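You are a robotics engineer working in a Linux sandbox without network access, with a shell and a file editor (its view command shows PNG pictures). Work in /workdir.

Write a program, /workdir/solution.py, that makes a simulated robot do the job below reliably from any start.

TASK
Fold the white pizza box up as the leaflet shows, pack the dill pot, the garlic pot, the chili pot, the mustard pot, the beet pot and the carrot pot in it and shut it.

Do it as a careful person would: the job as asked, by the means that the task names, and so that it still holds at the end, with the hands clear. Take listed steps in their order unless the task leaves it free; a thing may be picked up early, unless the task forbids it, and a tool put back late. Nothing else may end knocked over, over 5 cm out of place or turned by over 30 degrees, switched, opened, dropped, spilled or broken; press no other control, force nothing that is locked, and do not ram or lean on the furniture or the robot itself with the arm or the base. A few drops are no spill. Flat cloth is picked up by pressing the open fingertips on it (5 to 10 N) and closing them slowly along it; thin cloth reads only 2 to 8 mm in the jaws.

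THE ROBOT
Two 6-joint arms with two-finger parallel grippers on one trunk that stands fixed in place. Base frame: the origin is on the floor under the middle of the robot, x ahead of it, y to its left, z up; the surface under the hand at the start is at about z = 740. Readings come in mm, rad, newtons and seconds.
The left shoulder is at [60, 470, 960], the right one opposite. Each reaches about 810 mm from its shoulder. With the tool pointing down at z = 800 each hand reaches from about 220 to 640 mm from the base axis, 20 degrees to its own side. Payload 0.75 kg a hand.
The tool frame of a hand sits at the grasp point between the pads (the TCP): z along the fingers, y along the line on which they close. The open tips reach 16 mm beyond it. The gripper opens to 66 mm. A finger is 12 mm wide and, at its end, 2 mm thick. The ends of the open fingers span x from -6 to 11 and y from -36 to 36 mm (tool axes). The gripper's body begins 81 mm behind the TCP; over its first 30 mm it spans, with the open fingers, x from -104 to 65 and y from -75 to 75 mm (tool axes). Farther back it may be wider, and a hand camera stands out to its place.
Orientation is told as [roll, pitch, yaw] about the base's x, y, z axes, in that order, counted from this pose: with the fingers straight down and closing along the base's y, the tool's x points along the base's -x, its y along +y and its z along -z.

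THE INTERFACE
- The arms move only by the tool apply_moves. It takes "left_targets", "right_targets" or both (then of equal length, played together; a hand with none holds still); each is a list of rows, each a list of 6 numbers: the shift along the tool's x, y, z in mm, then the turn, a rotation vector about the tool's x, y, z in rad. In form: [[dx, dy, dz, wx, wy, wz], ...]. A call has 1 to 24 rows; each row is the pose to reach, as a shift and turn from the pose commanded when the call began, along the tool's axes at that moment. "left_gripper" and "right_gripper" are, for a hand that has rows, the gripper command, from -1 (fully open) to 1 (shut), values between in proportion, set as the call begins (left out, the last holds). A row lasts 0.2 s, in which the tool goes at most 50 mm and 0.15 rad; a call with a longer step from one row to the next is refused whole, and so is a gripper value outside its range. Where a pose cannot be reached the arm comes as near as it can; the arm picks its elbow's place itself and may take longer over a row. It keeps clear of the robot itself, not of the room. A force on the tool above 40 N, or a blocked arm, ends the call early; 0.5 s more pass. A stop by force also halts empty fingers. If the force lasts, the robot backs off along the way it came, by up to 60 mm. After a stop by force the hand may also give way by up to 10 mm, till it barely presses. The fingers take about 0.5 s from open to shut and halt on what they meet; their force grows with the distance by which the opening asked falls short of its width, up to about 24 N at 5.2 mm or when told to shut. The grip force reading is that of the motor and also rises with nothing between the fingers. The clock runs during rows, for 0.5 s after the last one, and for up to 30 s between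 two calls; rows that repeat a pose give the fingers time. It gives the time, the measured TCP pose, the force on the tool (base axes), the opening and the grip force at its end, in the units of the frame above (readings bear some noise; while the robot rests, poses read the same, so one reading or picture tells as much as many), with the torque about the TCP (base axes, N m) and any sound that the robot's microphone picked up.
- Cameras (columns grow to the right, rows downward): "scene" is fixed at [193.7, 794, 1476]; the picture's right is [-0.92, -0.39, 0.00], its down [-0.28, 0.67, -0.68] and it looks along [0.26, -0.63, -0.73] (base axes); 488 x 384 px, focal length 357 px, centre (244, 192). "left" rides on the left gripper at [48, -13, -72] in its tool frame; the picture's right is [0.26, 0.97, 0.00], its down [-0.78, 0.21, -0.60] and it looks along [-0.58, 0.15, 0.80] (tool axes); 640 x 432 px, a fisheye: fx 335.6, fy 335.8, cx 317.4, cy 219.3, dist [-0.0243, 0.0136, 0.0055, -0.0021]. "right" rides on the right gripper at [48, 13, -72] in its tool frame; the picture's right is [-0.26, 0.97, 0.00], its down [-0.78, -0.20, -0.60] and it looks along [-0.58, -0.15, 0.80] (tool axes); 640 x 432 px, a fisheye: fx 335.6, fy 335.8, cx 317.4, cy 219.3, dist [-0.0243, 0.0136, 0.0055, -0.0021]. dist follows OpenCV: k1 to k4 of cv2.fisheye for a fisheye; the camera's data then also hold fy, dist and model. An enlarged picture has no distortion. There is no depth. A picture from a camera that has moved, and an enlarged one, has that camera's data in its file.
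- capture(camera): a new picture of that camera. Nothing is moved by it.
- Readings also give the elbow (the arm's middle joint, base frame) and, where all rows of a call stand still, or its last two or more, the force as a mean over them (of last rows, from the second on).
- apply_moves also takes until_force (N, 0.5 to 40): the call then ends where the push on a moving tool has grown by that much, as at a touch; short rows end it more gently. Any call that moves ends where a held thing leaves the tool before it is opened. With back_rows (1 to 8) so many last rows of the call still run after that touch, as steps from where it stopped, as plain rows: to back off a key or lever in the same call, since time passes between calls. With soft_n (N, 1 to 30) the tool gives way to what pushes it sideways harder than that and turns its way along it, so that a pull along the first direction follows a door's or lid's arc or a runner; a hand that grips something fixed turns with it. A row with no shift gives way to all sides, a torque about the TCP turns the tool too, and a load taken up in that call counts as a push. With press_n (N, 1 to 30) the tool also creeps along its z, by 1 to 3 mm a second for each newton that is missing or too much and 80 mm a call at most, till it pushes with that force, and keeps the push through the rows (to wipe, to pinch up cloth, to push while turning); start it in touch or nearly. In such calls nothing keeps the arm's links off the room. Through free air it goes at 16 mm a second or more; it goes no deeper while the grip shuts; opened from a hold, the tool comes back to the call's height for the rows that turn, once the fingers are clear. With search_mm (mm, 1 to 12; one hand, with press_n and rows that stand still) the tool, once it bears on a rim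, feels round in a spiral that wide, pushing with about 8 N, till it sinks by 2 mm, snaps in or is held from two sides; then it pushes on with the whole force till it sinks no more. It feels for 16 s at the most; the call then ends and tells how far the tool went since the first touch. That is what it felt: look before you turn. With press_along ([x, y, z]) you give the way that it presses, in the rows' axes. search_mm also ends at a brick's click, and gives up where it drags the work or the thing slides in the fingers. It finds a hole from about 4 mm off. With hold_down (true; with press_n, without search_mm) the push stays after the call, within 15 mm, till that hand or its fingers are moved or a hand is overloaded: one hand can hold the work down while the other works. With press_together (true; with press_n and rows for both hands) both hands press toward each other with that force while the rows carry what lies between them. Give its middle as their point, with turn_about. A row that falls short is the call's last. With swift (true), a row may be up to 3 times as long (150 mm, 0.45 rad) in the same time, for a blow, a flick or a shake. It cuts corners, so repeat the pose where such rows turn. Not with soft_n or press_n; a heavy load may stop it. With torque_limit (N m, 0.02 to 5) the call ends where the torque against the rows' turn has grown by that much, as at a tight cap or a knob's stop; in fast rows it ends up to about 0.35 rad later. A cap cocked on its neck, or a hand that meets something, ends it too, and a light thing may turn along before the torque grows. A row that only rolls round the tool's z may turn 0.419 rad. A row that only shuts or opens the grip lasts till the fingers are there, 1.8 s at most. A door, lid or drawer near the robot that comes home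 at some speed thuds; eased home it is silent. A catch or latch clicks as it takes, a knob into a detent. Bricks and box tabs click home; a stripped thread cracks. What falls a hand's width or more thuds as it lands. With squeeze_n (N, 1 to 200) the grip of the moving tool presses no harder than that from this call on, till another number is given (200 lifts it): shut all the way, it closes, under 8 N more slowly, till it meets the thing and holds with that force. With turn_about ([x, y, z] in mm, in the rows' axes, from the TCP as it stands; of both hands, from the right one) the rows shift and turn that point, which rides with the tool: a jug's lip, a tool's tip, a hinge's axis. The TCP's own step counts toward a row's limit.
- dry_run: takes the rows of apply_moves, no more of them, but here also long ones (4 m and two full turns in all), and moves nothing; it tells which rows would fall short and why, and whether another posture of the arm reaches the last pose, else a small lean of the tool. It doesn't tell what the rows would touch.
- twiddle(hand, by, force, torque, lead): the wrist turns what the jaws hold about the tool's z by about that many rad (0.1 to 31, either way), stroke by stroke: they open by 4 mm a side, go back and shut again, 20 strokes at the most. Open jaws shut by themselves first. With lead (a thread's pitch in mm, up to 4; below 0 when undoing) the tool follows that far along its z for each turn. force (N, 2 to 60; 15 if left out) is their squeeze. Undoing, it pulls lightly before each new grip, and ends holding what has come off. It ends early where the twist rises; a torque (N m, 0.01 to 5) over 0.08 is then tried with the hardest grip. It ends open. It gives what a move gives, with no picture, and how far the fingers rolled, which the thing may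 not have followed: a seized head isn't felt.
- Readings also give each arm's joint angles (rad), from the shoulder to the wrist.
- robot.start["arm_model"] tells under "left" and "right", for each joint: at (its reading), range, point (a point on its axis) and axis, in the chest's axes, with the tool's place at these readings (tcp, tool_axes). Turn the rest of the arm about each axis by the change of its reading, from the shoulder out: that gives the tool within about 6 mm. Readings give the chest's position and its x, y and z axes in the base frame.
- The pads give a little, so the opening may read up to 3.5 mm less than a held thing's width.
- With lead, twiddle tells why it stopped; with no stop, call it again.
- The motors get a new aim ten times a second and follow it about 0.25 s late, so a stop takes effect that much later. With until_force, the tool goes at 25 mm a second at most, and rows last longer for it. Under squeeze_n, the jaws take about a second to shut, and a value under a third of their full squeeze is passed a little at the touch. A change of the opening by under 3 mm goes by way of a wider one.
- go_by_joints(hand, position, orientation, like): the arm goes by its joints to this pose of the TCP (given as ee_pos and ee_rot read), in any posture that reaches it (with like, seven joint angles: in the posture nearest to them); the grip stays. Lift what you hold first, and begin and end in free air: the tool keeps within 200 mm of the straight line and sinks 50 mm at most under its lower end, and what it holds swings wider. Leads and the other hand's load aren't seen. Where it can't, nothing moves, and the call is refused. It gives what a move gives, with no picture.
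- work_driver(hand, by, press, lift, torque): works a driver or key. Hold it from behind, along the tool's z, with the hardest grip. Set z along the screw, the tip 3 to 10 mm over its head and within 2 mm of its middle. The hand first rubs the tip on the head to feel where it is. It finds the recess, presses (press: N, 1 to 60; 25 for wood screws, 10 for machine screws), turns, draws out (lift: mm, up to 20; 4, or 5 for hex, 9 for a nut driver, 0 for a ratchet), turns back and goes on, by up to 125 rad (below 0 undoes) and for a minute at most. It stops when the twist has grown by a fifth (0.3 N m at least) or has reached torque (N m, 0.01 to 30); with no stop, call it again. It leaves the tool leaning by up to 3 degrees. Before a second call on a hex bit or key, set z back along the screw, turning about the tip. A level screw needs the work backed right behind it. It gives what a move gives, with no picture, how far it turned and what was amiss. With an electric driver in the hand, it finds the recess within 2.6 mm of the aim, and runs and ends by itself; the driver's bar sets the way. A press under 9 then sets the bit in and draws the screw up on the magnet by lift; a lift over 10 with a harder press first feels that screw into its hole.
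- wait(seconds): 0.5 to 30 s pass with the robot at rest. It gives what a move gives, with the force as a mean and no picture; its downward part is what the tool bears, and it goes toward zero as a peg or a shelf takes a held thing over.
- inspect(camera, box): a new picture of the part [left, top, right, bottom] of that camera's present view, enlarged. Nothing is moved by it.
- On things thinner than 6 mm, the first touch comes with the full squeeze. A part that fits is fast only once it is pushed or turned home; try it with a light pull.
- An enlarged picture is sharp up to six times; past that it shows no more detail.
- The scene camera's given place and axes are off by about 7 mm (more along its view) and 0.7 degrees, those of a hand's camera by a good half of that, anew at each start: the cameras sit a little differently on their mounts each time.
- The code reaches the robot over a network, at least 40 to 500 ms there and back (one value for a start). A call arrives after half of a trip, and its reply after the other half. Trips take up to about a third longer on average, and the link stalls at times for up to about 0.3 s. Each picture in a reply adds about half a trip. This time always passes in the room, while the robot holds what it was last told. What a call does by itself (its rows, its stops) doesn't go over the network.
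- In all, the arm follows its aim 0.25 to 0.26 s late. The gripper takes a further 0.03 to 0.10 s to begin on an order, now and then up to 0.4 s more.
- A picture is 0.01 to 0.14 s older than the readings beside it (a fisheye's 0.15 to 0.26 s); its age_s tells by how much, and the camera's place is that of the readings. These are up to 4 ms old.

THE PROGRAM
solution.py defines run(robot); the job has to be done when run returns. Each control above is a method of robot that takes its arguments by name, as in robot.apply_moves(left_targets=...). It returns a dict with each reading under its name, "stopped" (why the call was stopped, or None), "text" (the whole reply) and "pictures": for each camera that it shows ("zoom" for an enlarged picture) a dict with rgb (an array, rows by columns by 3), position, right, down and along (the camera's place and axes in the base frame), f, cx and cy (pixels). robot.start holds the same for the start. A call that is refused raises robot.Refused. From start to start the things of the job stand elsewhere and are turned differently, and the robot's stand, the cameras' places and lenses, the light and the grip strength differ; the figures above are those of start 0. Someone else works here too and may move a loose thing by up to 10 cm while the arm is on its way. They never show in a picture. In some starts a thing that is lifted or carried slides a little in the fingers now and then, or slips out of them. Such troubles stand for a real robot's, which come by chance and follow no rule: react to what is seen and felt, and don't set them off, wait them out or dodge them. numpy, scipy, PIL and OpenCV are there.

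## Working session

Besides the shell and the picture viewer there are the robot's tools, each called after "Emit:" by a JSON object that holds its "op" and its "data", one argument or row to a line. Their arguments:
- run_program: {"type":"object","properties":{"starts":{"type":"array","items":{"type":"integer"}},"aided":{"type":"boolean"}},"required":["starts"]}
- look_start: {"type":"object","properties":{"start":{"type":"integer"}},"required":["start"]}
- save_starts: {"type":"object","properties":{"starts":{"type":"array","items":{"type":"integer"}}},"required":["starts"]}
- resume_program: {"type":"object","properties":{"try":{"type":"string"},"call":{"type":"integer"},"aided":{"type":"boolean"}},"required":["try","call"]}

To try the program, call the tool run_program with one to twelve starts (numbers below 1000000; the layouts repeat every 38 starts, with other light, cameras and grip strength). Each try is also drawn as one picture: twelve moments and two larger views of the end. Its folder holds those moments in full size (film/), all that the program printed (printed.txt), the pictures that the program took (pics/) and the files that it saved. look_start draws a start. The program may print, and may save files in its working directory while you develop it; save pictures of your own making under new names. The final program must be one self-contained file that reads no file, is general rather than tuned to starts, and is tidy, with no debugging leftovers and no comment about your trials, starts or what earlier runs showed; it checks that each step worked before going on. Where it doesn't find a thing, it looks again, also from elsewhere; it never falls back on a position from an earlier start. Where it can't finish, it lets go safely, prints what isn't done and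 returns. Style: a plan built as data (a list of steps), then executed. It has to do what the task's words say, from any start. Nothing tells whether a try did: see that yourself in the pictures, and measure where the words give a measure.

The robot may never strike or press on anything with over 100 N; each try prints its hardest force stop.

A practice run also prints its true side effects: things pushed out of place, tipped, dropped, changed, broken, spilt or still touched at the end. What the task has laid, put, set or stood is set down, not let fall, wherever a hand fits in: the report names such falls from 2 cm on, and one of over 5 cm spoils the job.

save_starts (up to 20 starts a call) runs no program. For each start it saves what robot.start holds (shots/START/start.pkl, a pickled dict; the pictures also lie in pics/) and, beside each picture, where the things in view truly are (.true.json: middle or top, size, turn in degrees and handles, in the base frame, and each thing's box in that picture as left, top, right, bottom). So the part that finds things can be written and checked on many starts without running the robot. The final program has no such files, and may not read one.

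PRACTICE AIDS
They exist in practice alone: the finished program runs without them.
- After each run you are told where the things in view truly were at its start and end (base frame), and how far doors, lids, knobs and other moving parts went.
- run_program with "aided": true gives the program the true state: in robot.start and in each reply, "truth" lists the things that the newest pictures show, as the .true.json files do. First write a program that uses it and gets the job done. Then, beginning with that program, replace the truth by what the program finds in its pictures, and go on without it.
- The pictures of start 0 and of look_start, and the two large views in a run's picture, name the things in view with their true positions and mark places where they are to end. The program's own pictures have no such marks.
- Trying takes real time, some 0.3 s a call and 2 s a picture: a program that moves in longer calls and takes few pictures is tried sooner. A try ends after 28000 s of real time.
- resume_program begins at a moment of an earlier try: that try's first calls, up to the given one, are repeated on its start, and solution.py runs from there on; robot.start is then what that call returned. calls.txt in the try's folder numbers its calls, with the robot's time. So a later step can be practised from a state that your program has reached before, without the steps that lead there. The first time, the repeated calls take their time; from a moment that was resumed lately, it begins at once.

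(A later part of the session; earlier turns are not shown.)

```bash
cd /workdir; cat src/5_fold.py
```

```text
# ----------------------------------------------------------------------------------------------------------- folding

class Site:
    """A hinge at which the left hand works. Its x axis points across the hinge, toward the flap.

    The inner finger is planted on the card and holds it down while the outer finger works the flap. A pose is given
    by the inner fingertip, the lean that lifts the outer finger, the jaws' width and a swivel about the vertical.
    """

    STROKE = (((-13, 0, 3), -3, 66), ((-13, 0, 3), 44, 45), ((-40, 0, 3), 30, 20), ((-13, 0, 90), 0, 66))

    def __init__(self, bot, hinge, facing, moved=(), keys=STROKE, flips=(1, -1)):
        self.bot, self.arm, self.box = bot, bot.left, bot.box
        self.hinge, self.facing, self.moved, self.keys, self.flips = hinge, facing, moved, keys, flips
        self.down = self.outward = self.swivel = 0
        self.spot = None
        self.home = self.box.centre.copy()
        self.choose_posture()

    def choose_posture(self):
        """Choose which finger is the inner one and how the tool tilts along the hinge."""
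        self.origin, self.axes = self.box.at(*self.hinge), rot_z(self.box.yaw + self.facing)
        options = []
        for self.flip, self.tilt in product(self.flips, (0, 10, -10, 18, -18, 25, -25)):
            free = min(room('left', *self.pose(*key)) for key in self.keys)
            roll = abs(inverse('left', *self.pose(*self.keys[0]))[5]) if free > 0 else 0
            options.append((min(free, 1) - abs(self.tilt) / 40 - roll / 30, free, self.flip, self.tilt))
        _, self.free, self.flip, self.tilt = max(options)

    def look(self, height=215):
        self.bot.look(self.hinge, self.moved, bearing(-self.pose(*self.keys[0])[1][:, 0]), height)
        self.choose_posture()

    def pose(self, tip, lean, width, swivel=None):
        m = self.axes @ rot_z(self.swivel if swivel is None else swivel) @ rot_y(-lean) @ rot_x(self.tilt)
        across, along = self.flip * m[:, 0], -m[:, 2]
        R = np.c_[np.cross(across, along), across, along]
        corner = 2 * max(0, sin(lean)) + 5.5 * abs(sin(self.tilt))
        return self.origin + self.axes @ vec(*tip) + corner * UP + m[:, 0] * width / 2 - R @ TIP, R

    def tip(self):
        return (self.arm.tip(-self.flip) - self.origin) @ self.axes

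    def here(self, z=3):
        return vec(*self.tip()[:2], z)

    def lean(self):
        return np.degrees(np.arcsin(self.flip * self.arm.pose()[1][2, 1]))

    def holding(self):
        return self.arm.grip_force() > 5

    def press(self, tip, lean, width=None, rows=1, mode='track', again=True, pull=0, jaws=None, **options):
        """Move while the inner finger presses down."""
        pose = self.pose(tip, lean, self.arm.opening() if width is None else width)
        for _ in range(3):
            push = pull - self.down * UP - self.outward * self.axes[:, 0]
            stop = self.arm.go(*[pose] * rows, width=jaws, mode=mode, push=push, finger=-self.flip, **options)
            if not stop or not again:
                return stop
            mode = 'fresh'
            self.down *= .75 if 'force' in stop else 1
        return stop

    def regulate(self, force, gain=.4):
        """Bring the push toward the force wanted."""
        if not self.bot.last['stopped']:
            self.down += gain * (force - self.arm.pressing())
        self.down = np.clip(self.down, force - 9, force + 6)

    def slide_jaws(self, lean, width, force, step=7):
        """Move the outer finger while the inner one stays planted."""
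        start = self.arm.opening()
        if abs(width - start) < 3.2:  # the gripper would go there by way of a wider opening
            return
        for w in np.linspace(start, width, max(1, int(np.ceil(abs(width - start) / step))) + 1)[1:]:
            self.regulate(force, .3)
            self.press(self.spot, lean, w, jaws=w)

    def hover(self, tip, lean, width, z=80):
        self.arm.rise(min(z, 80))
        self.arm.swing(*self.pose((tip[0], tip[1], z), lean, width), width=width, squeeze_n=200)

    def plant(self, tip, lean, width, force=9):
        self.spot, self.down, self.outward = vec(*tip), 0, 0
        self.arm.to(self.pose(self.spot + 5 * UP, lean, width), step=15, width=width, squeeze_n=200)
        self.arm.go(self.pose(tip, lean, width), step=2)
        self.down = .45 * force
        self.press(tip, lean, width, mode='hold')
        if self.tip()[2] > 11:
            raise Trouble('the finger did not come down on the card')

    def leave(self, *way):
        """Lift off through poses given from the planted spot."""
        self.down = 0
        self.arm.go(*[self.pose(self.spot + shift, lean, width) for shift, lean, width in way])

    def stroke(self, angle, inset, width):
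        """Squeeze the flap's edge and lean, which breaks its crease.

        Returns True if the edge slid up the outer finger instead; the inner finger then stays planted.
        """
        arm = self.arm
        self.plant((-inset, 0, 3), -2.5, width)
        self.regulate(10)
        self.press((.5 - inset, 0, 3), -2.5, width - 6, 3, 'hold', jaws=width - 12, squeeze_n=7)
        width, tip = arm.opening(), self.here()
        self.down, self.outward = 18, 4
        arm.go(self.pose(tip, -4.4, width), self.pose(tip, -2.4, width), mode='track', finger=-self.flip,
               push=-self.down * UP - self.outward * self.axes[:, 0])
        self.outward = 7
        self.regulate(22)
        self.press(tip, -2.4, width, 3, 'hold', jaws=width - 20, squeeze_n=16)
        if angle > 14 and arm.opening() < width - 14:
            self.spot, self.down, self.outward = self.here(), min(self.down, 18), 0
            return True
        for lean in (4, 14, 24, 34, 44):
            self.regulate(22)
            if not self.press(self.here(), lean, again=False, turn=.06) and not self.holding():
                break
        if self.holding():
            self.bot.wait(8)
        self.release()
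        return False

    def release(self):
        """Open, draw the box back to where it lay and lift off."""
        back = self.spot + (self.home - self.box.centre) @ self.axes
        self.spot, self.down, self.outward, lean = self.here(), min(self.down, 8), 0, self.lean()
        self.press(self.spot, lean, mode='hold')
        self.slide_jaws(lean, 66, 9, 30)
        way = (back - self.here()) * [1, 1, 0]
        if norm(way) > 5:
            self.regulate(9)
            self.press(self.here() + way * min(1, 28 / norm(way)), lean, 66, mode='fresh', step=12,
                       pull=3 * self.axes @ way / norm(way))
        self.spot = self.here()
        self.leave(((0, 0, 12), lean, 66), ((8, 0, 55), 0, 66))

    def lift_flap(self, length):
        """Get the outer finger behind the flap, with the inner one planted at the hinge."""
        for _ in range(8):
            angle = self.box.total(*self.moved)
            width = min(66, length * cos(max(0, angle - 6)) + 18)
            self.hover((-13, 0), -3, width, 70)
            if angle > 38:
                self.plant((-10, 0, 3), -1, width, 25)
                self.down = 18
                self.slide_jaws(0, width - 14, 18)
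                return
            if self.stroke(angle, 13, width):
                return
            self.look()
        raise Trouble('the flap does not come up')

    def clamp(self, most):
        """Pinch the flap upright and lean it inward."""
        self.press(self.spot, -2, squeeze_n=200)
        if self.arm.opening() > 30:
            self.slide_jaws(-2, 26, 17, 10)
        self.press(self.spot, 8)
        self.slide_jaws(8, 3, 17, 10)
        self.press(self.spot, 8, 2, 2, 'hold', jaws=0)
        for lean in (.6 * most, most):
            self.regulate(16)
            self.press(self.spot, lean, 2, turn=.08)
        self.bot.wait(5)
        self.down = 12
        self.press(self.spot, 4, 2)
        self.slide_jaws(4, 50, 9, 25)
        self.leave(((0, 0, 5), 4, 50))

    def overbend(self, length, angle):
        """Bend the standing flap well past upright, so that it springs back only to about upright."""
        def width_for(inset):
            return (inset * sin(angle) + 1.5 + 1.5 * cos(angle)) / sin(angle - 28)

        inset = min(40, 59 - length * cos(self.box.total(*self.moved)))
        self.hover((-inset, 0), 1, 66, 70)
        self.plant((-inset, 0, 3), 1, 66, 25)
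        self.down = 20
        self.slide_jaws(3, inset + 12, 20, 12)
        self.press(self.spot, 28, turn=.08)
        self.slide_jaws(28, width_for(inset) + 6, 20)
        inset = -self.tip()[0]
        self.slide_jaws(28, width_for(inset) + 1, 20)
        self.bot.wait(15)
        self.down = 15
        self.slide_jaws(28, inset + 8, 14, 8)
        self.press(self.spot, 8)
        self.slide_jaws(8, 66, 8, 20)
        self.leave(((0, 0, 77), 8, 66))


Flap = namedtuple('Flap', 'hinge facing length hinges bend stands lean', defaults=(42,))
FLAPS = {'left side': Flap((-86.5, 0), 180, 47.9, ('left side',), 152, 80),
         'right side': Flap((86.5, 0), 0, 47.9, ('right side',), 152, 80),
         'inner wall': Flap((0, -144), -90, 47.5, ('wall top', 'inner wall'), 150, 76),
         'left lid wing': Flap((-82.3, 240), 180, 39.5, ('left lid wing',), 155, 87),
         'right lid wing': Flap((82.3, 240), 0, 39.5, ('right lid wing',), 155, 87),
         'lid flap': Flap((0, 311), 90, 42.3, ('lid flap',), 132, 60)}


def flap_site(bot, name):
    flap = FLAPS[name]
    return Site(bot, flap.hinge, flap.facing, flap.hinges)


def stand_flap(bot, name):
    """Fold a flat flap up so that it stays up."""
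    flap, site = FLAPS[name], flap_site(bot, name)
    site.look()
    if bot.box.total(*flap.hinges) < 56:
        site.lift_flap(flap.length)
        site.clamp(flap.lean)
        site.look()
    for more in (0, 5, 10):
        angle = bot.box.total(*flap.hinges)
        if not 50 < angle < flap.stands:
            break
        if settle_box(bot):
            site.look()
        site.overbend(flap.length, flap.bend + more)
        site.look()
    return bot.box.total(*flap.hinges) > flap.stands - 4


def work_pose(bot, reach=372, farthest=225, nearest=165):
    """Where both hands work well on a box that extends this far toward the lid's end."""
    y = min(max(bot.box.centre[1], nearest), bot.free_to - reach, farthest)
    x = np.interp(y, (105, 165, 225), (374, 403, 415))
    return vec(x, y, bot.box.centre[2]), np.interp(y, (105, 165), (-12, -6))


def drag_blank(bot, goal):
    """Press on the flat base and draw it along."""
    site = Site(bot, (0, 20), -90, keys=(((0, 0, 3), 3, 20),))
    site.hover((0, 0), 3, 20)
    site.plant((0, 0, 3), 3, 20)
    site.regulate(8)
    way = goal - bot.box.centre
    site.press(site.spot + way @ site.axes, 3, 20, mode='fresh', step=12, pull=3 * way / norm(way))
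    site.spot = site.here()
    site.leave(((0, 0, 77), 3, 20))
    bot.box.centre = goal
    bot.look()


def move_box(bot, goal, yaw):
    """Pinch a standing side wall and slide the box to a pose."""
    box, arm = bot.box, bot.left
    options = []
    for (name, m), along, heading, tilt in product(SIDES.items(), (0, -45, 45), (90, -90), (0, 12, -12, 24, -24)):
        if box.angle[name] > 60:
            held = vec(m * (86.5 + 24 * cos(box.angle[name])), along, 25)
            way = []
            for u in (0, .5, 1):
                turned = box.yaw + u * (yaw - box.yaw)
                R = tool(turned + heading, tilt)
                way.append((box.centre + u * (goal - box.centre) + rot_z(turned) @ held - R @ TIP, R))
            free = min(room('left', p + lift * UP, R) for p, R in way for lift in (0, 60))
            rolls = [inverse('left', *pose)[5] for pose in way] if free > 0 else [0]
            if np.ptp(rolls) < 3:
                options.append((min(free, 1) - abs(tilt) / 60 - abs(along) / 200 - abs(rolls[0]) / 30, way))
    way = max(options, key=lambda option: option[0])[1]
    p, R = way[0]
    arm.rise(75)
    arm.swing(p + 55 * UP, R, width=44, squeeze_n=200)
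    arm.to(way[0], step=15, within=1.5)
    arm.jaws(0, 4)
    if not 1 < arm.opening() < 8:
        raise Trouble('the side wall is not in the fingers')
    stop = arm.go(*[(p + UP, R) for p, R in way[1:]], step=12, turn=.06)
    if not stop:
        arm.to(way[-1], within=2, tries=1)
        box.centre, box.yaw = goal, yaw
    arm.jaws(30)
    bot.look(moved=tuple(SIDES), height=330 if box.total('back wall', 'lid') > 10 else 215)
    if norm(goal - box.centre) > 20 or abs(yaw - box.yaw) > 8:
        raise Trouble('the box did not follow the hand')


def settle_box(bot, *limits):
    """Bring the box to its work pose, once a side wall stands. Returns whether it was moved."""
    box, (goal, yaw) = bot.box, work_pose(bot, *limits)
    if max(box.angle[name] for name in SIDES) < 60 or (norm(goal - box.centre) < 17 and abs(yaw - box.yaw) < 6):
        return False
    move_box(bot, goal, yaw)
    return True


def raise_side(bot):
    """Stand up the side wall that is easier to reach among those still down."""
    settle_box(bot)
    todo = [name for name in SIDES if name not in bot.finished]
    name = max(todo, key=lambda n: min(flap_site(bot, n).free, 1.5) - abs(flap_site(bot, n).tilt) / 20)
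    if flap_site(bot, name).free < .7 and len(todo) == 2:
        drag_blank(bot, work_pose(bot)[0])
    if stand_flap(bot, name):
        bot.finished.add(name)
    return name in bot.finished


# Each pass plants the inner finger, then sweeps the outer one round it behind the ear. Points count from the ear's
# hinge, along the unfolded ear and inward; the sweep is given as (angle of the ear, distance from its hinge).
EarPass = namedtuple('EarPass', 'below plant start sweep unwind seconds')
EAR_PASSES = [EarPass(36, (7, 48), (24, -15.8), ((0, 22), (18, 25), (38, 36), (58, 45), (75, 48)), 0, 8),
              EarPass(66, (-23, 23), (40, 5), ((55, 26), (80, 26), (105, 29), (127, 32)), -28, 8),
              EarPass(77, (-41, 27), (25, 25), ((90, 32), (112, 35), (128, 38), (139, 41)), -8, 15)]
# The back ears have to stay square, or the back wall jams under them.
SQUARE_PASS = EarPass(86, (-45, 16), (20, 22), ((90, 24), (112, 25), (130, 28), (143, 33), (150, 38)), 0, 15)


def ear_site(bot, side, end, ear_pass):
    """The site of a pass at an ear, where its finger is planted, and the swivel and width along its sweep."""
    m, n = SIDES[f'{side} side'], 1 if end == 'back' else -1
    outer = [vec(*ear_pass.start, 0)] + [r * level(e) + 1.5 * level(e - 90) for e, r in ear_pass.sweep]
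    sweep = [(m * n * bearing(d), min(66, norm(d))) for d in outer - vec(*ear_pass.plant, 0)]
    spot = vec(ear_pass.plant[0], m * n * ear_pass.plant[1], 3)
    keys = [(spot, 2, width, swivel) for swivel, width in sweep]
    return Site(bot, (m * 86.5, n * 88.2), 90 * n, (f'{side} {end} ear', f'{side} side'), keys), spot, sweep


def fold_ear(bot, side, end):
    """Swing an ear in, past square, so that it stays in."""
    settle_box(bot)
    name, passes = f'{side} {end} ear', EAR_PASSES if end == 'front' else EAR_PASSES[:2] + [SQUARE_PASS]
    ear_site(bot, side, end, EAR_PASSES[0])[0].look()
    for _ in range(5):
        ear_pass = next((p for p in passes if bot.box.angle[name] < p.below), None)
        if ear_pass is None:
            break
        if ear_site(bot, side, end, ear_pass)[0].free < .35:
            move_box(bot, bot.box.centre + [-20, 0, 0], bot.box.yaw)
        site, spot, sweep = ear_site(bot, side, end, ear_pass)
        site.swivel = sweep[0][0]
        outside = spot + 7 * level(site.swivel)
        site.hover(outside, 1.5, 66)
        bot.left.go(site.pose(outside + 12 * UP, 1.5, 66), step=15)
        site.plant(spot, 1.5, 66, 25)
        site.down = 17
        for site.swivel, width in sweep[1:]:
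            lean = np.degrees(1.8 / max(width, 20))
            site.press(spot, lean, turn=.08)
            site.regulate(19)
            site.press(spot, lean, width, 2, jaws=width)
        bot.wait(ear_pass.seconds)
        site.slide_jaws(5, 26, 14, 20)
        site.swivel += ear_pass.unwind * np.sign(spot[1])
        site.press(spot, 4, 26)
        site.slide_jaws(3, 56, 9, 15)
        site.leave(((0, 0, 77), 3, 56))
        site.look()
    return bot.box.angle[name] > passes[-1].below - 4


def straighten_sides(bot):
    """Push the side walls upright again where they have sagged outward."""
    for name in SIDES:
        if bot.box.angle[name] < 83:
            site = flap_site(bot, name)
            site.hover((-22, 0), 2, 66, 75)
            site.plant((-22, 0, 3), 2, 66, 20)
            site.down = 12
            site.slide_jaws(9, 22, 12, 15)
            bot.wait(3)
            site.slide_jaws(5, 56, 9, 20)
            site.leave(((0, 0, 75), 5, 56))
            site.look()


def on_inner_wall(box, r):
    """A point on the inner wall's outer face, r from its hinge, in the front wall's site."""
    a, b, c = np.cumsum([box.angle[name] for name in FRONT])
    return 1.5 * UP + 47.9 * rising(a) + 6.8 * rising(b) + r * rising(c) + 1.5 * rising(c - 90)


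def crease_inner_wall(bot):
    settle_box(bot)
    return stand_flap(bot, 'inner wall')


def prop_front(site, angle):
    """Plant the inner finger on the base and push the front wall up to this angle with the outer one."""
    box, arm = site.box, site.arm
    for _ in range(6):
        ridge, edge = on_inner_wall(box, 0)[0], on_inner_wall(box, 47)[0]
        if box.angle['front wall'] > 38:
            x = max(ridge - 61, min(ridge + edge - 66, -28) / 2)
            site.hover((x, 0), -2.5, 66, 100)
            arm.go(site.pose((x, 0, 12), -2.5, 66), step=15)
            site.plant((x, 0, 3), 0, 66, 25)
            site.down = 16
            break
        inset = min(14, 63 - max(ridge + 1, edge - 5))
        site.hover((8 - inset, 0), -2.5, 66, 95)
        arm.go(site.pose((8 - inset, 0, 45), -2.5, 66), site.pose((-inset, 0, 12), -2.5, 66), step=15)
        if site.stroke(box.angle['front wall'], inset, 66):
            break
        arm.rise(95)
        site.look()
    else:
        raise Trouble('the front wall does not come up')
    site.press(site.spot, -2, squeeze_n=200)
    width = 32.4 + .73 * (90 - angle) - .819 * site.spot[0]
    site.slide_jaws(-2, min(width, arm.opening()), 16)
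    site.press(site.spot, 40, turn=.08)
    site.slide_jaws(40, width, 16)


def raise_front(bot):
    """Fold the front wall up against the ears."""
    settle_box(bot)
    site = Site(bot, (0, -91.7), -90, FRONT)
    site.look()
    prop_front(site, 96)
    for _ in range(CREEP):
        bot.wait(30)
    bot.wait(10)
    site.slide_jaws(40, 66, 9, 12)
    site.leave(((-45, 0, 55), 40, 66), ((-25, 0, 100), 10, 66))
    site.moved = FRONT + tuple(SIDES)
    site.look()
    return bot.box.angle['front wall'] > 42


class Hold:
    """The right hand's shut fingertips, which press on the box and keep it still while the left hand works."""

    def __init__(self, bot, poses, force, left_poses, card=None):
        """Take the pose that is freest and keeps farthest from the left hand and from the card."""
        self.arm, self.push = bot.right, 0
        left = np.concatenate([balls('left', *pose, 50) for pose in left_poses])
        options = []
        for p, R in poses:
            if min(room('right', p, R), room('right', *self.above(p, R))) > .1:
                q = inverse('right', p, R)
                aim = forward('right', q + strain('right', q, -force * UP))[:2]
                margins = [room('right', p, R), room('right', *aim) + .3]
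                if min(margins) > 0:
                    body = balls('right', p, R)
                    margins.append((min(gap(left, body), gap(left, balls('right', *aim)) + 10) - 8) / 24)
                    margins.append(2 if card is None else (gap(card, body) + 2) / 10)
                    options.append((min(margins) + np.minimum(margins, 2).mean() / 5, p, R))
        if not options:
            raise Trouble('the right hand cannot reach the box')
        self.pose = p, R = max(options, key=lambda option: option[0])[1:]
        self.arm.swing(*self.above(p, R), width=0, squeeze_n=200)
        self.arm.to((p + 45 * UP, R), (p + 16 * UP, R), step=20, within=1.2, tries=3)
        self.arm.go((p + 3 * UP, R), step=3)

    @staticmethod
    def above(p, R):
        return p + 60 * UP - 40 * R[:, 2], R

    @classmethod
    def on_front(cls, bot, places, height, force, left_poses):
        """The fingers lie nearly level across the top of the front wall."""
        box, poses = bot.box, []
        for x, turn, (tilt, spin) in product(places, range(-40, 1, 10), ((62, 60), (56, 90), (62, -60), (62, 120))):
            R = tool(box.yaw + 90 + turn, tilt, spin)
            poses.append((box.at(x, -78, height) - R @ TIP, R))
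        return cls(bot, poses, force, left_poses)

    @classmethod
    def on_base(cls, bot, force, left_poses, card):
        box, poses = bot.box, []
        for y, turn, tilt, spin in product((-26, -34), (-30, -15, 0), (18, 24, 30, 36), (0, 90, 135, 180, -135, -90)):
            R = tool(box.yaw + 90 + turn, tilt, spin)
            poses.append((box.at(-35, y, 3) - R @ TIP, R))
        return cls(bot, poses, force, left_poses, card)

    def press(self, force):
        """Bring the downward push to about this force."""
        for _ in range(5):
            missing = force - self.arm.pressing()
            if self.push and abs(missing) < 3.5:
                return
            self.push = np.clip(self.push + np.clip(.75 * missing, -15, 9), 2, force + 4)
            if self.arm.go(self.pose, mode='hold', push=-self.push * UP):
                self.push *= .7
                self.arm.go(self.pose, push=-self.push * UP)
                return
            if self.arm.pose()[0][2] < self.pose[0][2] - 14:
                self.leave()
                raise Trouble('the right hand has missed the box')

    def leave(self, *way):
        """Ease off and draw back; `way` gives steps as (up, back along the fingers)."""
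        self.arm.go(self.pose, mode='hold')
        p, R = self.arm.pose()
        way = way or ((12, 0), (45, 0))
        self.arm.go(*[(p + up * UP - back * R[:, 2], R) for up, back in way], self.above(p, R), step=20)
        self.arm.park()


# The inner fingertip (x, z), the lean and the jaws' width: out from under the inner wall and onto it; then round it.
ROLL_OVER = [(-18, 10, 40, 66), (-40, 10, 25, 66), (-57, 14, 0, 66), (-58, 94, 0, 66)]
ROLL_DOWN = [(-30, 90, 0, 48), (-30, 50, 0, 44), (-33, 37, 0, 40)]
ROLL_PINCH = [(-33, 30, 0, 35), (-31, 24, 0, 31), (-27, 19, 0, 26), (-22, 15, 0, 21), (-18, 13, 0, 15), (-13, 12, 0, 10)]
KEEP = 9
CREEP = 0
PROP = 86


def front_locked(box):
    return box.angle['front wall'] > 84 and box.total('wall top', 'inner wall') > 168


def roll_front(bot):
    """Roll the inner wall over the ears and press its tabs home."""
    settle_box(bot)
    straighten_sides(bot)
    box, arm = bot.box, bot.left
    keys = [((x, 0, z), lean, width) for x, z, lean, width in ROLL_OVER + ROLL_DOWN[::2] + ROLL_PINCH[-1:]]
    site = Site(bot, (48, -91.7), -90, FRONT, keys + [((-20, 0, 100), -3, 66)], flips=(-1,))
    site.look()
    if front_locked(box):
        return True
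    prop_front(site, PROP)
    box.angle['front wall'], clicks = 86, bot.clicks
    hold = Hold.on_front(bot, (-64, -52), 55, 28, [site.pose(*key) for key in keys])
    hold.press(16)
    site.slide_jaws(40, 66, 9, 15)
    arm.go(*[site.pose((x, 0, z), lean, width) for x, z, lean, width in ROLL_OVER], step=15)
    for x, z, lean, width in ROLL_DOWN:
        arm.go(site.pose((x, 0, z), lean, width), step=6, width=width)
    hold.press(KEEP)
    for x, z, lean, width in ROLL_PINCH:
        site.down = 7
        site.press((x, 0, z), lean, width, 2, jaws=width)
        if site.tip()[2] > z + 18:
            raise Trouble('the inner wall does not fold down')
    arm.jaws(0)
    if not 6 < arm.opening() < 13:
        raise Trouble('the inner wall is not in the fingers')
    for force, width in ((24, 9), (31, 9), (31, 13), (31, 0), (12, 14), (33, 14), (33, 0), (33, 10), (33, 13)):
        if bot.clicks > clicks:
            break
        hold.press(force)
        arm.jaws(width, squeeze_n=16)
    hold.leave()
    width = 30 if bot.clicks > clicks else 66
    site.spot = site.here(site.tip()[2])
    arm.go(*[site.pose(site.spot + [-.7 * (width - 15), 0, 2], 0, width)] * 3, width=width, squeeze_n=200)
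    site.leave(((-.7 * (width - 15), 0, 90), 0, width))
    if bot.clicks > clicks:
        box.angle.update(dict.fromkeys(FRONT, 90))
    site.moved = FRONT + tuple(SIDES)
    site.look()
    return front_locked(box)


def raise_lid_flap(bot, name):
    settle_box(bot)
    return stand_flap(bot, name)


LID_BEND = 124


class Lid(Site):
    """The back wall and the lid, which swing about the back wall's hinge from 0 (flat) to 180 (shut)."""

    RAISING = ((220, 0, 15), 0, 3), ((165, 0, 30), -20, 66), ((108, 0, 200), 50, 3), ((-145, 0, 195), -20, 66)
    SHUTTING = ((60, 0, 190), -20, 66), ((-145, 0, 195), -20, 66), ((-167, 0, 59), 32, 37), ((-175, 0, 55), -10, 24)

    def __init__(self, bot, keys, across=0):
        super().__init__(bot, (across, 91.6), 90, ('back wall', 'lid'), keys)

    def angle(self):
        back, lid = self.box.angle['back wall'], self.box.total('back wall', 'lid')
        x, _, z = 48.5 * rising(back) + 171 * rising(lid)
        return lid if back > 80 else np.degrees(np.arctan2(z, x))

    def look(self, height=370):
        self.bot.left.rise(height - 110)
        self.bot.look((0, 110), self.moved, bearing(-self.pose(*self.keys[0])[1][:, 0]), height)
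        self.choose_posture()

    @staticmethod
    def corner(angle):
        """Where the lid meets its flap."""
        return 1.5 * UP + 48.5 * rising(min(angle, 90)) + 171 * rising(angle)

    def pinching(self, angle):
        """The pose that holds the lid by its flap."""
        lean = max(0, angle - 7)
        return self.pose(self.corner(angle) + 13 * rising(lean + 90) - [1, 0, 0], lean, 2)

    def pushing(self, angle, lean=-20, width=66, away=0):
        """The pose with the outer finger behind the lid, just short of the corner."""
        along = max(angle, 70)
        tip = self.corner(angle) - np.interp(angle, (70, 120), (22, 30)) * rising(along) + (1.5 + away) * rising(along - 90)
        tip[2] = max(tip[2], 4)
        return self.pose(tip - width * rising(lean), lean, width)

    def push_to(self, end):
        """Come down behind the lid and swing it forward."""
        start = self.angle()
        p, R = self.pushing(start, away=8)
        self.arm.swing(p - 70 * R[:, 2], R, width=66, squeeze_n=200)
        self.arm.to((p, R), step=15, within=2, tries=2)
        if self.arm.go(*[self.pushing(a) for a in np.arange(start, end, 5)], self.pushing(end), step=12):
            raise Trouble('the lid does not swing')


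def raise_lid(bot):
    """Break the back wall's and the lid's creases, so that the lid stands open."""
    settle_box(bot, 350, 150)
    box, arm, lid = bot.box, bot.left, Lid(bot, Lid.RAISING)
    bot.look(FLAPS['lid flap'].hinge, ('lid flap',))
    lid.look()
    card = box.bent(('back wall', 'lid'), (90, LID_BEND - 90)).balls()
    hold = Hold.on_base(bot, 22, [lid.pinching(58), lid.pushing(LID_BEND)], card)
    hold.press(22)
    if lid.angle() < 4:
        lid.hover((208, 0), 0, 30, 75)
        arm.to(lid.pose(lid.corner(0) + [-13, 0, 13], 0, 30), step=15)
        arm.go(*[lid.pinching(0)] * 3, width=0)
        if not 1 < arm.opening() < 7:
            raise Trouble('the lid flap is not in the fingers')
        if arm.go(*[lid.pinching(a) for a in range(4, 59, 6)], step=15):
            raise Trouble('the lid does not lift')
        bot.wait(6)
        arm.go(*[lid.pinching(a) for a in (50, 42, 34, 28)], step=15)
        arm.jaws(40)
        p, R = arm.pose()
        arm.go((p - 55 * R[:, 2], R), width=66)
        lid.look()
    lid.push_to(LID_BEND)
    bot.wait(20)
    arm.go(*[lid.pushing(a) for a in range(LID_BEND - 5, 49, -5)], step=12)
    p, R = arm.pose()
    arm.go((p - 70 * R[:, 2], R), step=12)
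    box.angle.update({'back wall': 45, 'lid': 15})
    hold.leave()
    lid.look()
    return box.angle['back wall'] > 25


def lid_shut(box):
    return box.angle['back wall'] > 84 and box.angle['lid'] > 84


# The lid's angle, the lean and the jaws' width. The outer finger brings the lid down; the inner one tucks its flap in.
SHUT_DOWN = [(138, -14, 66), (145, -7, 66), (152, 0, 66), (162, 12, 66)]
SHUT_TUCK = [(162, 16, 56), (162, 22, 46), (162, 31, 37), (165, 32, 37), (168.5, 34, 37), (169, 10, 44), (169, -10, 44)]


def shut_lid(bot):
    """Swing the lid down, tuck its flaps inside the walls and press it home."""
    settle_box(bot, 300, 225, 205)
    arm, lid = bot.left, Lid(bot, Lid.SHUTTING, 35)
    lid.look()
    hold = Hold.on_front(bot, (-81,), 50, 16, [lid.pushing(*key) for key in SHUT_DOWN + SHUT_TUCK])
    hold.press(16)
    lid.push_to(130)
    for key in SHUT_DOWN + SHUT_TUCK:
        if arm.go(*[lid.pushing(*key)] * 2, step=6, width=key[2]):
            raise Trouble('the lid does not go down')
    hold.leave((4, 6), (8, 30))
    arm.go(*[lid.pushing(angle, -10, 44) for angle in (173, 177, 180)], step=6)
    arm.go(*[lid.pushing(180, -10, 44)] * 2, mode='hold', push=-8 * UP, finger=lid.flip)
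    bot.wait(20)
    p, R = arm.pose()
    for z in (3, 8, 16, 30, 60, 120):
        arm.go((p + z * UP, R), step=6)
    lid.look()
    bot.wait(20)
    lid.look()
    return lid_shut(bot.box)
```

```bash
cd /workdir; cat src/6_pots.py src/7_plan.py
```

```text
# -------------------------------------------------------------------------------------------------------------- pots

POT_RADIUS, POT_HEIGHT = 21, 25
PLACES_IN_BOX = [(x, y) for y in (37, -33) for x in (52, 0, -52)]


def in_box(box, p):
    return box.angle['front wall'] > 80 and abs(box.local(p)[:2]).max() < 75


def see_pots(bot, pic):
    seen = find_pots(pic, bot.box)
    bot.pots.update(seen)
    return seen


def survey_pots(bot):
    """Look over the table in front of the box until all six pots are found."""
    bot.left.park()
    bot.pots = {name: p for name, p in bot.pots.items() if in_box(bot.box, p)}
    bot.table_views = []
    for k, (x, y, heading) in enumerate(((430, -90, 20), (520, -20, 50), (360, -20, 80), (560, -230, 0),
                                         (330, -230, -30), (600, 100, 50))):
        if k > 1 and len(bot.pots) == len(POTS):
            break
        bot.table_views.append(bot.view(bot.right, vec(x, y, TABLE), heading, 360))
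        see_pots(bot, bot.table_views[-1])
    if len(bot.pots) < len(POTS):
        bot.right.park()
        for at, heading in product(((0, 0), (150, -100), (0, 250)), (0, -90)):
            if len(bot.pots) < len(POTS):
                bot.left.rise(250)
                see_pots(bot, bot.view(bot.left, bot.box.at(*at), heading, 380))
        bot.left.park()
    if len(bot.pots) < len(POTS):
        raise Trouble('not found: the ' + ', the '.join(name for name in POTS if name not in bot.pots))


def obstacles(bot, name):
    """What the fingers must keep clear of when they hold this pot, as circles (x, y, radius)."""
    box = bot.box
    out = [(*p[:2], POT_RADIUS) for other, p in bot.pots.items() if other != name]
    if box.angle['front wall'] > 80:
        for u, m in product(np.linspace(-88, 88, 17), (1, -1)):
            out += [(*box.at(m * 87, u)[:2], 9), (*box.at(u, m * 88)[:2], 9)]
    return np.array(out)


def best_grasp(side, at, tilt, spin, circles, headings=None):
    """The best heading for holding a pot that stands at `at`: its merit and the tool's pose."""
    if headings is None:
        ahead = bearing(at - SHOULDER[side])
        headings = ahead + (np.arange(-180, 180, 15) if tilt == 0 else np.arange(-60, 61, 15))
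    options = [(-1, None)]
    for heading in headings:
        R = tool(heading, tilt, spin)
        p = at + 10 * UP - R @ TIP
        free = min(room(side, p, R), room(side, p + 62 * UP, R) + .3)
        if free > .3:
            fingers = np.array([at - 15 * np.tan(np.radians(tilt)) * level(heading) + s * 30 * R[:, 1] for s in (1, -1)])
            clear = (norm(fingers[:, None, :2] - circles[:, :2]) - circles[:, 2]).min() - 8
            if clear > 1:
                options.append((min(free, 1) + min(clear, 16) / 8 - abs(inverse(side, p, R)[5]) / 6, (p, R)))
    return max(options, key=lambda option: option[0])


def plan_carry(bot, name, goals, arms, tilts=(0, 10, 20, 28, 36, 44), headings=None):
    """An arm, its tilt and spin, and the first of the goals to which it can take the pot; or None."""
    circles = obstacles(bot, name)
    for tilt, arm in product(tilts, arms):
        for spin in (0, 180)[:1 + (tilt > 0)]:
            if best_grasp(arm.side, bot.pots[name], tilt, spin, circles)[1]:
                for goal in goals:
                    put = best_grasp(arm.side, goal, tilt, spin, circles, headings)[1]
                    if put:
                        return arm, tilt, spin, goal, put
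    return None


def carry(bot, name, arm, tilt, spin, goal, put):
    """Pick a pot up and set it down at the goal."""
    (bot.left if arm is bot.right else bot.right).park()
    for _ in range(4):
        expected = bot.pots[name]
        take = best_grasp(arm.side, expected, tilt, spin, obstacles(bot, name))[1]
        if take is None:
            raise Trouble(f'the {name} has moved out of reach')
        p, R = take
        arm.rise(80)
        arm.swing(p + 80 * UP, R, width=60, squeeze_n=200)
        if name not in see_pots(bot, arm.picture()):
            del bot.pots[name]
            raise Trouble(f'the {name} is no longer there')
        if norm(bot.pots[name] - expected) < 14:
            break
    else:
        raise Trouble(f'the {name} does not stay put')
    p = p + bot.pots[name] - expected
    arm.to((p + 32 * UP, R), step=20, within=1.5, tries=2)
    arm.to((p, R), step=12, within=1.5, tries=2)
    arm.jaws(0, 5)
    if not 35 < arm.opening() < 46:
        raise Trouble(f'the {name} is not in the fingers')
    lift = (64 if in_box(bot.box, goal) or in_box(bot.box, expected) else 36) * UP
    try:
        arm.go((p + lift, R), step=15)
        if arm.opening() > 35:
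            arm.swing(put[0] + lift, put[1])
        if arm.opening() < 35:
            raise Trouble(f'the {name} slipped out')
    except Trouble:
        del bot.pots[name]
        if arm.opening() > 35:
            arm.swing(p + lift, R)
            arm.go((p, R), step=8)
        raise
    arm.to((put[0] + 7 * UP, put[1]), step=12, within=1.5, tries=2)
    arm.go(put, step=3)
    arm.jaws(54)
    arm.rise(85)
    bot.pots[name] = goal


def free_spots(bot, name, distance):
    """Bare spots on the table, at least `distance(points)` clear of the box and away from the other pots."""
    spots = np.array([(x, y, bot.box.centre[2]) for x in range(345, 556, 15) for y in range(-205, 120, 15)])
    others = np.array([p for other, p in bot.pots.items() if other != name])
    spots = spots[(distance(spots) > 0) & (norm(spots[:, None] - others).min(1) > 64)]
    return spots[is_bare(bot.table_views, spots)]


def outside(points, centre, yaw, front, back, half_width):
    """The distance of points from a rectangle in the frame of a box at this pose."""
    x, y, _ = ((points - centre) @ rot_z(yaw)).T
    return np.hypot(np.maximum(abs(x) - half_width, 0), np.maximum(np.maximum(front - y, y - back), 0))


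def clear_way(bot):
    """Move the pots that stand where the blank is going to be folded."""
    box = bot.box
    goal, yaw = work_pose(bot)

    def distance(points):
        return np.min([outside(points, box.centre + u * (goal - box.centre), box.yaw + u * (yaw - box.yaw),
                               -195, 353, 134) for u in np.linspace(0, 1, 6)], 0) - POT_RADIUS

    survey_pots(bot)
    for _ in range(2 * len(POTS)):
        todo = sorted((name for name, p in bot.pots.items() if distance(p[None])[0] < 24), key=lambda n: bot.pots[n][1])
        if not todo:
            break
        for name in todo:
            spots = free_spots(bot, name, lambda points: distance(points) - 32)
            plan = plan_carry(bot, name, sorted(spots, key=lambda p: norm(p - SHOULDER['left'])), (bot.right, bot.left))
            if plan:
                carry(bot, name, *plan)
                break
        else:
            break
    bot.right.park()
    return all(distance(p[None])[0] > 0 for p in bot.pots.values())


def pack_one(bot):
    """Put one more pot into the box, or else bring one to where the left hand reaches it."""
    box = bot.box
    todo = sorted((n for n, p in bot.pots.items() if not in_box(box, p)), key=lambda n: norm(bot.pots[n] - SHOULDER['left']))
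    packed = [p for p in bot.pots.values() if in_box(box, p)]
    places = [box.at(x, y, 3) for x, y in PLACES_IN_BOX + list(product(range(-58, 59, 6), range(-36, 41, 6)))]
    places = [p for p in places if all(norm(p - other) > 2 * POT_RADIUS + 4 for other in packed)]
    for name in todo:
        plan = plan_carry(bot, name, places[:12], (bot.left,), (0, 10), box.yaw + vec(0, 180))
        if plan:
            carry(bot, name, *plan)
            see_pots(bot, bot.look(height=260))
            return
    for name in todo:
        spots = free_spots(bot, name, lambda points: outside(points, box.centre, box.yaw, -94, 330, 90) - 62)
        spots = [p for p in sorted(spots, key=lambda p: norm(p - SHOULDER['right'])) if norm((p - SHOULDER['left'])[:2]) < 578]
        plan = plan_carry(bot, name, spots, (bot.right, bot.left))
        if plan:
            carry(bot, name, *plan)
            return
    raise Trouble('no pot can be brought to the box')


def pack_pots(bot):
    settle_box(bot, 300, 165)
    survey_pots(bot)
    for _ in range(3 * len(POTS)):
        if all(in_box(bot.box, p) for p in bot.pots.values()):
            break
        pack_one(bot)
    bot.right.park()
    seen = {}
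    for heading in (0, 90, -90):
        if len(seen) < len(POTS):
            seen.update({n: p for n, p in see_pots(bot, bot.look(heading=heading, height=260)).items() if in_box(bot.box, p)})
    return len(seen) == len(POTS)


# ---------------------------------------------------------------------------------------------------------- the plan

def locate_blank(bot):
    """Find the blank, and calibrate the left hand on it."""
    pics = [Picture(data) for data in bot.robot.start['pictures'].values()]
    for target, heading in ((vec(430, 220, TABLE), 0), (vec(430, 120, TABLE), -60), (vec(430, 350, TABLE), 40)):
        pics.append(bot.view(bot.left, target, heading, 400))
        bot.box = find_blank(pics)
        if bot.box:
            break
    else:
        return False
    box, arm, views = bot.box, bot.left, []
    for y, turn, tilt, height in ((40, 0, 15, 230), (150, 80, 20, 170), (-30, 150, 10, 150), (60, -70, 25, 150),
                                  (-20, -140, 5, 190)):
        target = box.at(0, y)
        ahead = bearing(target - SHOULDER['left'])
        R = tool(ahead + turn, -tilt)
        sight = R @ CAMERA_AXES[:, 2]
        for back in range(0, 260, 20):
            p = target + sight * height / sight[2] - R @ CAMERA_AT - back * level(ahead)
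            p[0] = np.clip(p[0], 260, box.centre[0] + 40)
            if room('left', p, R) > .6:
                arm.swing(p, R, width=66)
                views.append(arm.picture())
                break
    arm.calibrate(views, box, True)
    return True


def measure_room(bot):
    """See how far the table is bare beyond the lid."""
    end = max(bot.box.at(0, 353)[1], 480)
    bot.free_to = free_run(bot.view(bot.left, vec(430, end + 30, TABLE), 90, 330), bot.box)
    return bot.free_to > 440


def calibrate_right(bot):
    """Calibrate the right hand on the same blank, so that both hands agree."""
    box, arm, views = bot.box, bot.right, []
    bot.left.park()
    at, axes = MOUNT['right']
    for y, turn, elevation, roll, distance in ((-60, 0, 45, 0, 280), (-90, 35, 40, -30, 260), (-40, -25, 55, 40, 260),
                                               (-100, 10, 35, -60, 250), (-80, -10, 40, 60, 240)):
        target = box.at(0, y)
        for k in range(12):
            side, rise = bearing(SHOULDER['right'] - target) + turn * (1 - k / 14), max(25, elevation - 2.5 * k)
            sight, across = -cos(rise) * level(side) - sin(rise) * UP, level(side - 90)
            R = np.c_[across, np.cross(sight, across), sight] @ rot_z(roll) @ rot_x(-10) @ axes.T
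            p = target - sight * (distance + 15 * k) - R @ at
            if room('right', p, R) > .7 and p[2] > TABLE + 90:
                arm.swing(p, R, width=66)
                views.append(arm.picture())
                break
    arm.calibrate(views, box, False)
    return True


Step = namedtuple('Step', 'text action arguments tries', defaults=((), 3))
PLAN = [
    Step('find the blank', locate_blank),
    Step('measure the room on the table', measure_room),
    Step('calibrate the right hand', calibrate_right),
    Step('move pots out of the way', clear_way, tries=5),
    Step('fold up one side wall', raise_side, tries=4),
    Step('fold up the other side wall', raise_side, tries=4),
    Step('fold in the right front ear', fold_ear, ('right', 'front')),
    Step('fold in the left front ear', fold_ear, ('left', 'front')),
    Step('fold in the right back ear', fold_ear, ('right', 'back')),
    Step('fold in the left back ear', fold_ear, ('left', 'back')),
    Step('crease the inner wall', crease_inner_wall),
    Step('fold up the front wall', raise_front),
    Step('roll the inner wall over until its tabs click', roll_front, tries=4),
    Step('fold up the right lid wing', raise_lid_flap, ('right lid wing',)),
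    Step('fold up the left lid wing', raise_lid_flap, ('left lid wing',)),
    Step('fold up the lid flap', raise_lid_flap, ('lid flap',)),
    Step('fold up the back wall and the lid', raise_lid),
    Step('pack the six pots', pack_pots, tries=8),
    Step('shut the lid', shut_lid, tries=2),
]


def let_go(bot):
    """Open the hands and draw them clear of the work."""
    for arm in (bot.right, bot.left):
        try:
            p, R = arm.pose()
            if p[2] < TABLE + 240:
                arm.go(*[(p + 3 * UP, R)] * 3, width=min(66, arm.opening() + 20), squeeze_n=200)
                away = [p + 3 * UP - 50 * R[:, 2], p + 40 * UP - 25 * R[:, 2], p + 60 * UP]
                arm.go((max(away, key=lambda at: min(room(arm.side, at, R), .3)), R), step=12)
                arm.rise(110)
            arm.park()
        except (Trouble, bot.robot.Refused) as trouble:
            print(f'The {arm.side} hand is not clear: {trouble}')


def attempt(bot, step):
    """Do a step; after a failure let go, look at the box afresh and try again."""
    for k in range(step.tries):
        try:
            if k and bot.free_to:
                bot.look((0, 40), HINGES, 0, 380)
            if step.action(bot, *step.arguments):
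                return True
            print(f'Not yet done: {step.text}')
        except (Trouble, bot.robot.Refused) as trouble:
            print(f'Trouble ({step.text}): {trouble}')
        let_go(bot)
    return False


def run(robot):
    bot = Bot(robot)
    for k, step in enumerate(PLAN):
        if not attempt(bot, step):
            print('Not done: ' + '; '.join(rest.text for rest in PLAN[k:]))
            return
    let_go(bot)
    print('The box is folded, packed and shut.')
```

```bash
cd /workdir; cat dbg.py exp.py v/samp.py v/seg.sh
```

```text
# ===== dev hooks =====
import sys,os,pickle,traceback,time,copy
np.set_printoptions(precision=1,suppress=True,linewidth=200)
class D: T={}; n=0; off=None; site=None; bot=None; S=0; fresh=set(); t0=0
def LOG(*a): print(*a,file=D.log); D.log.flush()
class Proxy:
    def __init__(s,r): s.r=r; s.start=r.start; s.Refused=r.Refused; s.upd(r.start)
    def upd(s,r):
        for t in r.get('truth') or []: D.T[t['name'].replace('white pizza box','').strip() or 'box']=t
        D.clock=r.get('clock',getattr(D,'clock',0))
    def __getattr__(s,k):
        def f(**kw):
            r=getattr(s.r,k)(**kw); D.n+=1; s.upd(r)
            if k=='capture': D.fresh={t['name'] for t in r.get('truth') or []}
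            elif D.bot: D.bot.last=r; line(k,kw,r)
            return r
        return f
def tpose():
    b=D.T['box']; c=vec(*b['centre']); P=[(vec(0,0,0),c)]
    for n,q in (('left side',(-86.5,0)),('right side',(86.5,0)),('front wall',(0,-91.7)),('back wall',(0,91.6))):
        if n in D.T:
            w=vec(*D.T[n]['pivot'])
            if norm((c+rot_z(b['yaw'])@vec(*q,0)-w)[:2])<2.2: P.append((vec(*q,0),w))
    m=np.array([p[0] for p in P]); w=np.array([p[1] for p in P]); mm=m-m.mean(0); ww=w-w.mean(0); y0=np.radians(b['yaw']); k=4000
    yaw=np.degrees(np.arctan2((mm[:,0]*ww[:,1]-mm[:,1]*ww[:,0]).sum()+k*np.sin(y0),(mm[:,:2]*ww[:,:2]).sum()+k*np.cos(y0)))
    c=w.mean(0)-rot_z(yaw)@m.mean(0); c[2]=TABLE; return c,yaw
def cal(p):
    t,d=D.off or (vec(0,0,0),0); return rot_z(d)@vec(p[0],p[1],TABLE)+t
def truebox():
    c,y=tpose(); b=Box(cal(c),y+(D.off[1] if D.off else 0))
    for n in HINGES:
        if n in D.T: b.angle[n]=D.T[n]['now']
    return b
AB=lambda n:''.join(w[0] for w in n.split())
def angs(b): return ' '.join(f'{AB(n)}={a:.0f}' for n,a in b.angle.items() if abs(a)>.9)
def line(k,kw,r):
    f=sys._getframe(2); st=[]
    while f and f.f_code.co_name!='attempt':
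        if f.f_code.co_name not in('send','go','<genexpr>','move'): st.append(f.f_code.co_name)
        f=f.f_back
    a=D.bot.right if 'right_targets' in kw or kw.get('hand')=='right' else D.bot.left; rr=lambda v:' '.join('%.0f'%x for x in v)
    txt=' | '.join(l for l in r['text'].split('\n') if l and not l.startswith(('left_','right_','chest','clock','left joints','right joints','stops so'))).replace('the commanded pose is now the measured one','').replace('(the readings are from after the stop)','').replace('approached as far as the arm can','')[:130]
    s=D.site; tb=truebox() if 'box' in D.T else None; F=a.value('contact_force'); out=f"{D.n} {'<'.join(st[:3])}: "
    if s is not None and 'carry' not in st and 'view' not in st and 'move_box' not in st:
        out+=(f"A {rr(s.tip())} B {rr((a.tip(s.flip)-s.origin)@s.axes)} ph {s.lean():.0f}" if a.side=='left' else f"R {rr((a.tip()-s.origin)@s.axes)}")+f" w {a.opening():.0f}/{a.grip_force():.0f} F {rr(F@s.axes)}"
        if tb:
            names=list(s.moved)[:3]+(['left front ear','right front ear','left side','right side'] if 'roll_front' in st else ['lid flap','left lid wing','right lid wing','left side','right side','left back ear','right back ear','front wall'] if isinstance(s,Lid) else [])
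            out+=f" | {rr([tb.angle[n] for n in names])} | {rr(((tb.at(*s.hinge)-s.origin)@s.axes)[:2])} {(tb.yaw+s.facing-bearing(s.axes[:,0])+180)%360-180:.0f} {D.T['box']['tilt'] or ''}"
    else: out+=f"{a.side[0]} {rr(a.tip()-TABLE*UP)} w {a.opening():.0f}/{a.grip_force():.0f} F {rr(F)}"
    LOG(out,('!! '+txt) if txt else '')
_si=Site.look
def _sl(s,*a): D.site=s; return _si(s,*a)
Site.look=_sl
_hv=Site.hover
def _h(s,*a):
    if D.site is not s or getattr(D,'post',0)!=(s.flip,s.tilt): D.post=(s.flip,s.tilt); LOG('site',s.moved[:1],s.flip,s.tilt,'%.2f'%s.free)
    D.site=s; return _hv(s,*a)
Site.hover=_h
_ll=Lid.look
def _l2(s,*a): D.site=s; return _ll(s,*a)
Lid.look=_l2
_ap=Arm.picture
def _p(s):
    pic=_ap(s); pic.n=D.n; pic.side=s.side; return pic
Arm.picture=_p
def dump(kind,pics,**k):
    with open('samples.pkl','ab') as f: pickle.dump(dict(kind=kind,pics=[(getattr(p,'n',0),getattr(p,'side',''),p.p,p.R) for p in pics],**k),f)
st_=lambda b:(b.centre.copy(),b.yaw,dict(b.angle))
_cal=Arm.calibrate
def _c(s,views,box,mv):
    _cal(s,views,box,mv); LOG('cal',s.side,len(views),np.degrees(s.offsets),box.centre,'%.1f'%box.yaw)
    if mv and 'box' in D.T: c,y=tpose(); D.off=(box.centre-rot_z(box.yaw-y)@c,box.yaw-y); LOG('truth',c,y)
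Arm.calibrate=_c
_fb,_tr,_fp,_fr=find_blank,track,find_pots,free_run
def find_blank(pics):
    b=_fb(pics); t=truebox() if 'box' in D.T else None; dump('blank',pics,truth=t and st_(t)); LOG('blank',b and (b.centre,b.yaw),t and (t.centre,t.yaw))
    return t if TRUTH else b
def track(box,pics,moved):
    t=truebox() if 'box' in D.T else None; prior=st_(box); t0=time.process_time(); ok=_tr(box,pics,moved)
    dump('track',pics,prior=prior,moved=tuple(moved),truth=t and st_(t),got=st_(box),ok=ok,step=D.step)
    LOG(f'{D.n} TRACK',len(pics),ok,box.centre[:2],'%.1f'%box.yaw,angs(t if TRUTH else box),'' if not t or TRUTH else f"ERR {t.local(box.centre)[:2]} {box.yaw-t.yaw:.1f} "+' '.join(f'{AB(n)}{box.angle[n]-t.angle[n]:+.0f}' for n in HINGES if abs(box.angle[n]-t.angle[n])>3.5),'%.1fs'%(time.process_time()-t0))
    if TRUTH: box.centre,box.yaw,box.angle=st_(t); return True
    return ok
def find_pots(pic,box):
    got=_fp(pic,box); t={n:cal(D.T[n]['centre'])+UP*(3 if D.T[n]['foot_top_z'][0]>741.5 else 0) for n in POTS if n in D.fresh}
    dump('pots',[pic],truth=t,box=st_(box),got=got)
    LOG(f'{D.n} POTS',' '.join(f'{n[:4]}{p[:2].round()}'+(f'e{norm((p-t[n])[:2]):.0f}' if n in t and not TRUTH else '') for n,p in (t if TRUTH else got).items()))
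    return t if TRUTH else got
def free_run(pic,box):
    got=_fr(pic,box); dump('free',[pic],box=st_(box),got=got); LOG('free',got)
    return {31:478,13:535,1:540,25:545,35:550,34:535,14:545,11:545}.get(D.S%38,700) if TRUTH else got
_at=attempt
def attempt(bot,step):
    D.bot=bot; D.step=step.text; D.site=None; LOG('==',step.text,D.n,'t=%.0f'%D.clock,'real %.0f'%(time.time()-D.t0)); return _at(bot,step)
_run=run
def run(robot):
    D.S=int(os.getcwd().split('start')[-1]); D.log=open('log.txt','w'); D.t0=time.time(); vary(D.S); so=sys.stdout
    class Tee:
        def write(s,t): so.write(t); D.log.write('>> '+t if t.strip() else t)
        def flush(s): pass
    sys.stdout=Tee()
    try: _run(Proxy(robot))
    except Exception: traceback.print_exc(file=D.log); so.write('EXC '+traceback.format_exc()[-300:])
    if 'box' in D.T: LOG('END',D.n,'t=%.0f'%D.clock,'real %.0f'%(time.time()-D.t0),angs(truebox()))
    sys.stdout=so; D.log.flush()
TRUTH=True
def vary(S):
    global KEEP,CREEP,PROP
    KEEP=(9,14)[S%2]
    CREEP={2:2,13:8}.get(S,0)
    if S in (5,22,36): FLAPS['lid flap']=FLAPS['lid flap']._replace(stands=78,bend=140)
    PLAN[12]=PLAN[12]._replace(tries=3); PLAN[-1]=PLAN[-1]._replace(tries=1); PLAN[-3]=PLAN[-3]._replace(tries=2)
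import sys,pickle,json,os,re,functools,numpy as np,cv2
sys.path.insert(0,'/workdir')
from PIL import Image
import lib
def load(run):
    out=[]
    with open(f'/workdir/runs/{run}/samples.pkl','rb') as f:
        while True:
            try: out.append(pickle.load(f))
            except EOFError: break
    return out
@functools.cache
def names(run):
    calls={int(m.group(1)) for l in open(f'/workdir/runs/{run}/log.txt') for m in [re.match(r'(\d+) [a-z_<]',l)] if m}
    fs=sorted((f[:-4] for f in os.listdir(f'/workdir/runs/{run}/pics') if f.endswith('png') and not f.startswith('000')),key=lambda f:int(f.split('_')[0]))
    caps=[n for n in range(1,max(calls)+3) if n not in calls]
    return dict(zip(caps,fs))
def pic(run,rec,k=0):
    n,side,p,R=rec
    f=f'/workdir/runs/{run}/pics/'+(names(run)[n] if n else '000_'+('scene','left','right')[k])
    d=json.load(open(f+'.json')); d['rgb']=np.array(Image.open(f+'.png').convert('RGB'))
    P=lib.Picture(d)
    if n: assert np.linalg.norm(P.p-p)<60,(f,P.p,p); P.p,P.R=p,R
    P.file=f; return P
#!/bin/bash
# seg.sh run pattern nlines
awk -v pat="$2" -v n="$3" '$0~"^== "pat{on=1} on{print; if(++c>=n) exit}' runs/$1/log.txt | sed -e 's/<[a-z_<]*:/:/' -e 's/ *$//' | cut -c1-170
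```

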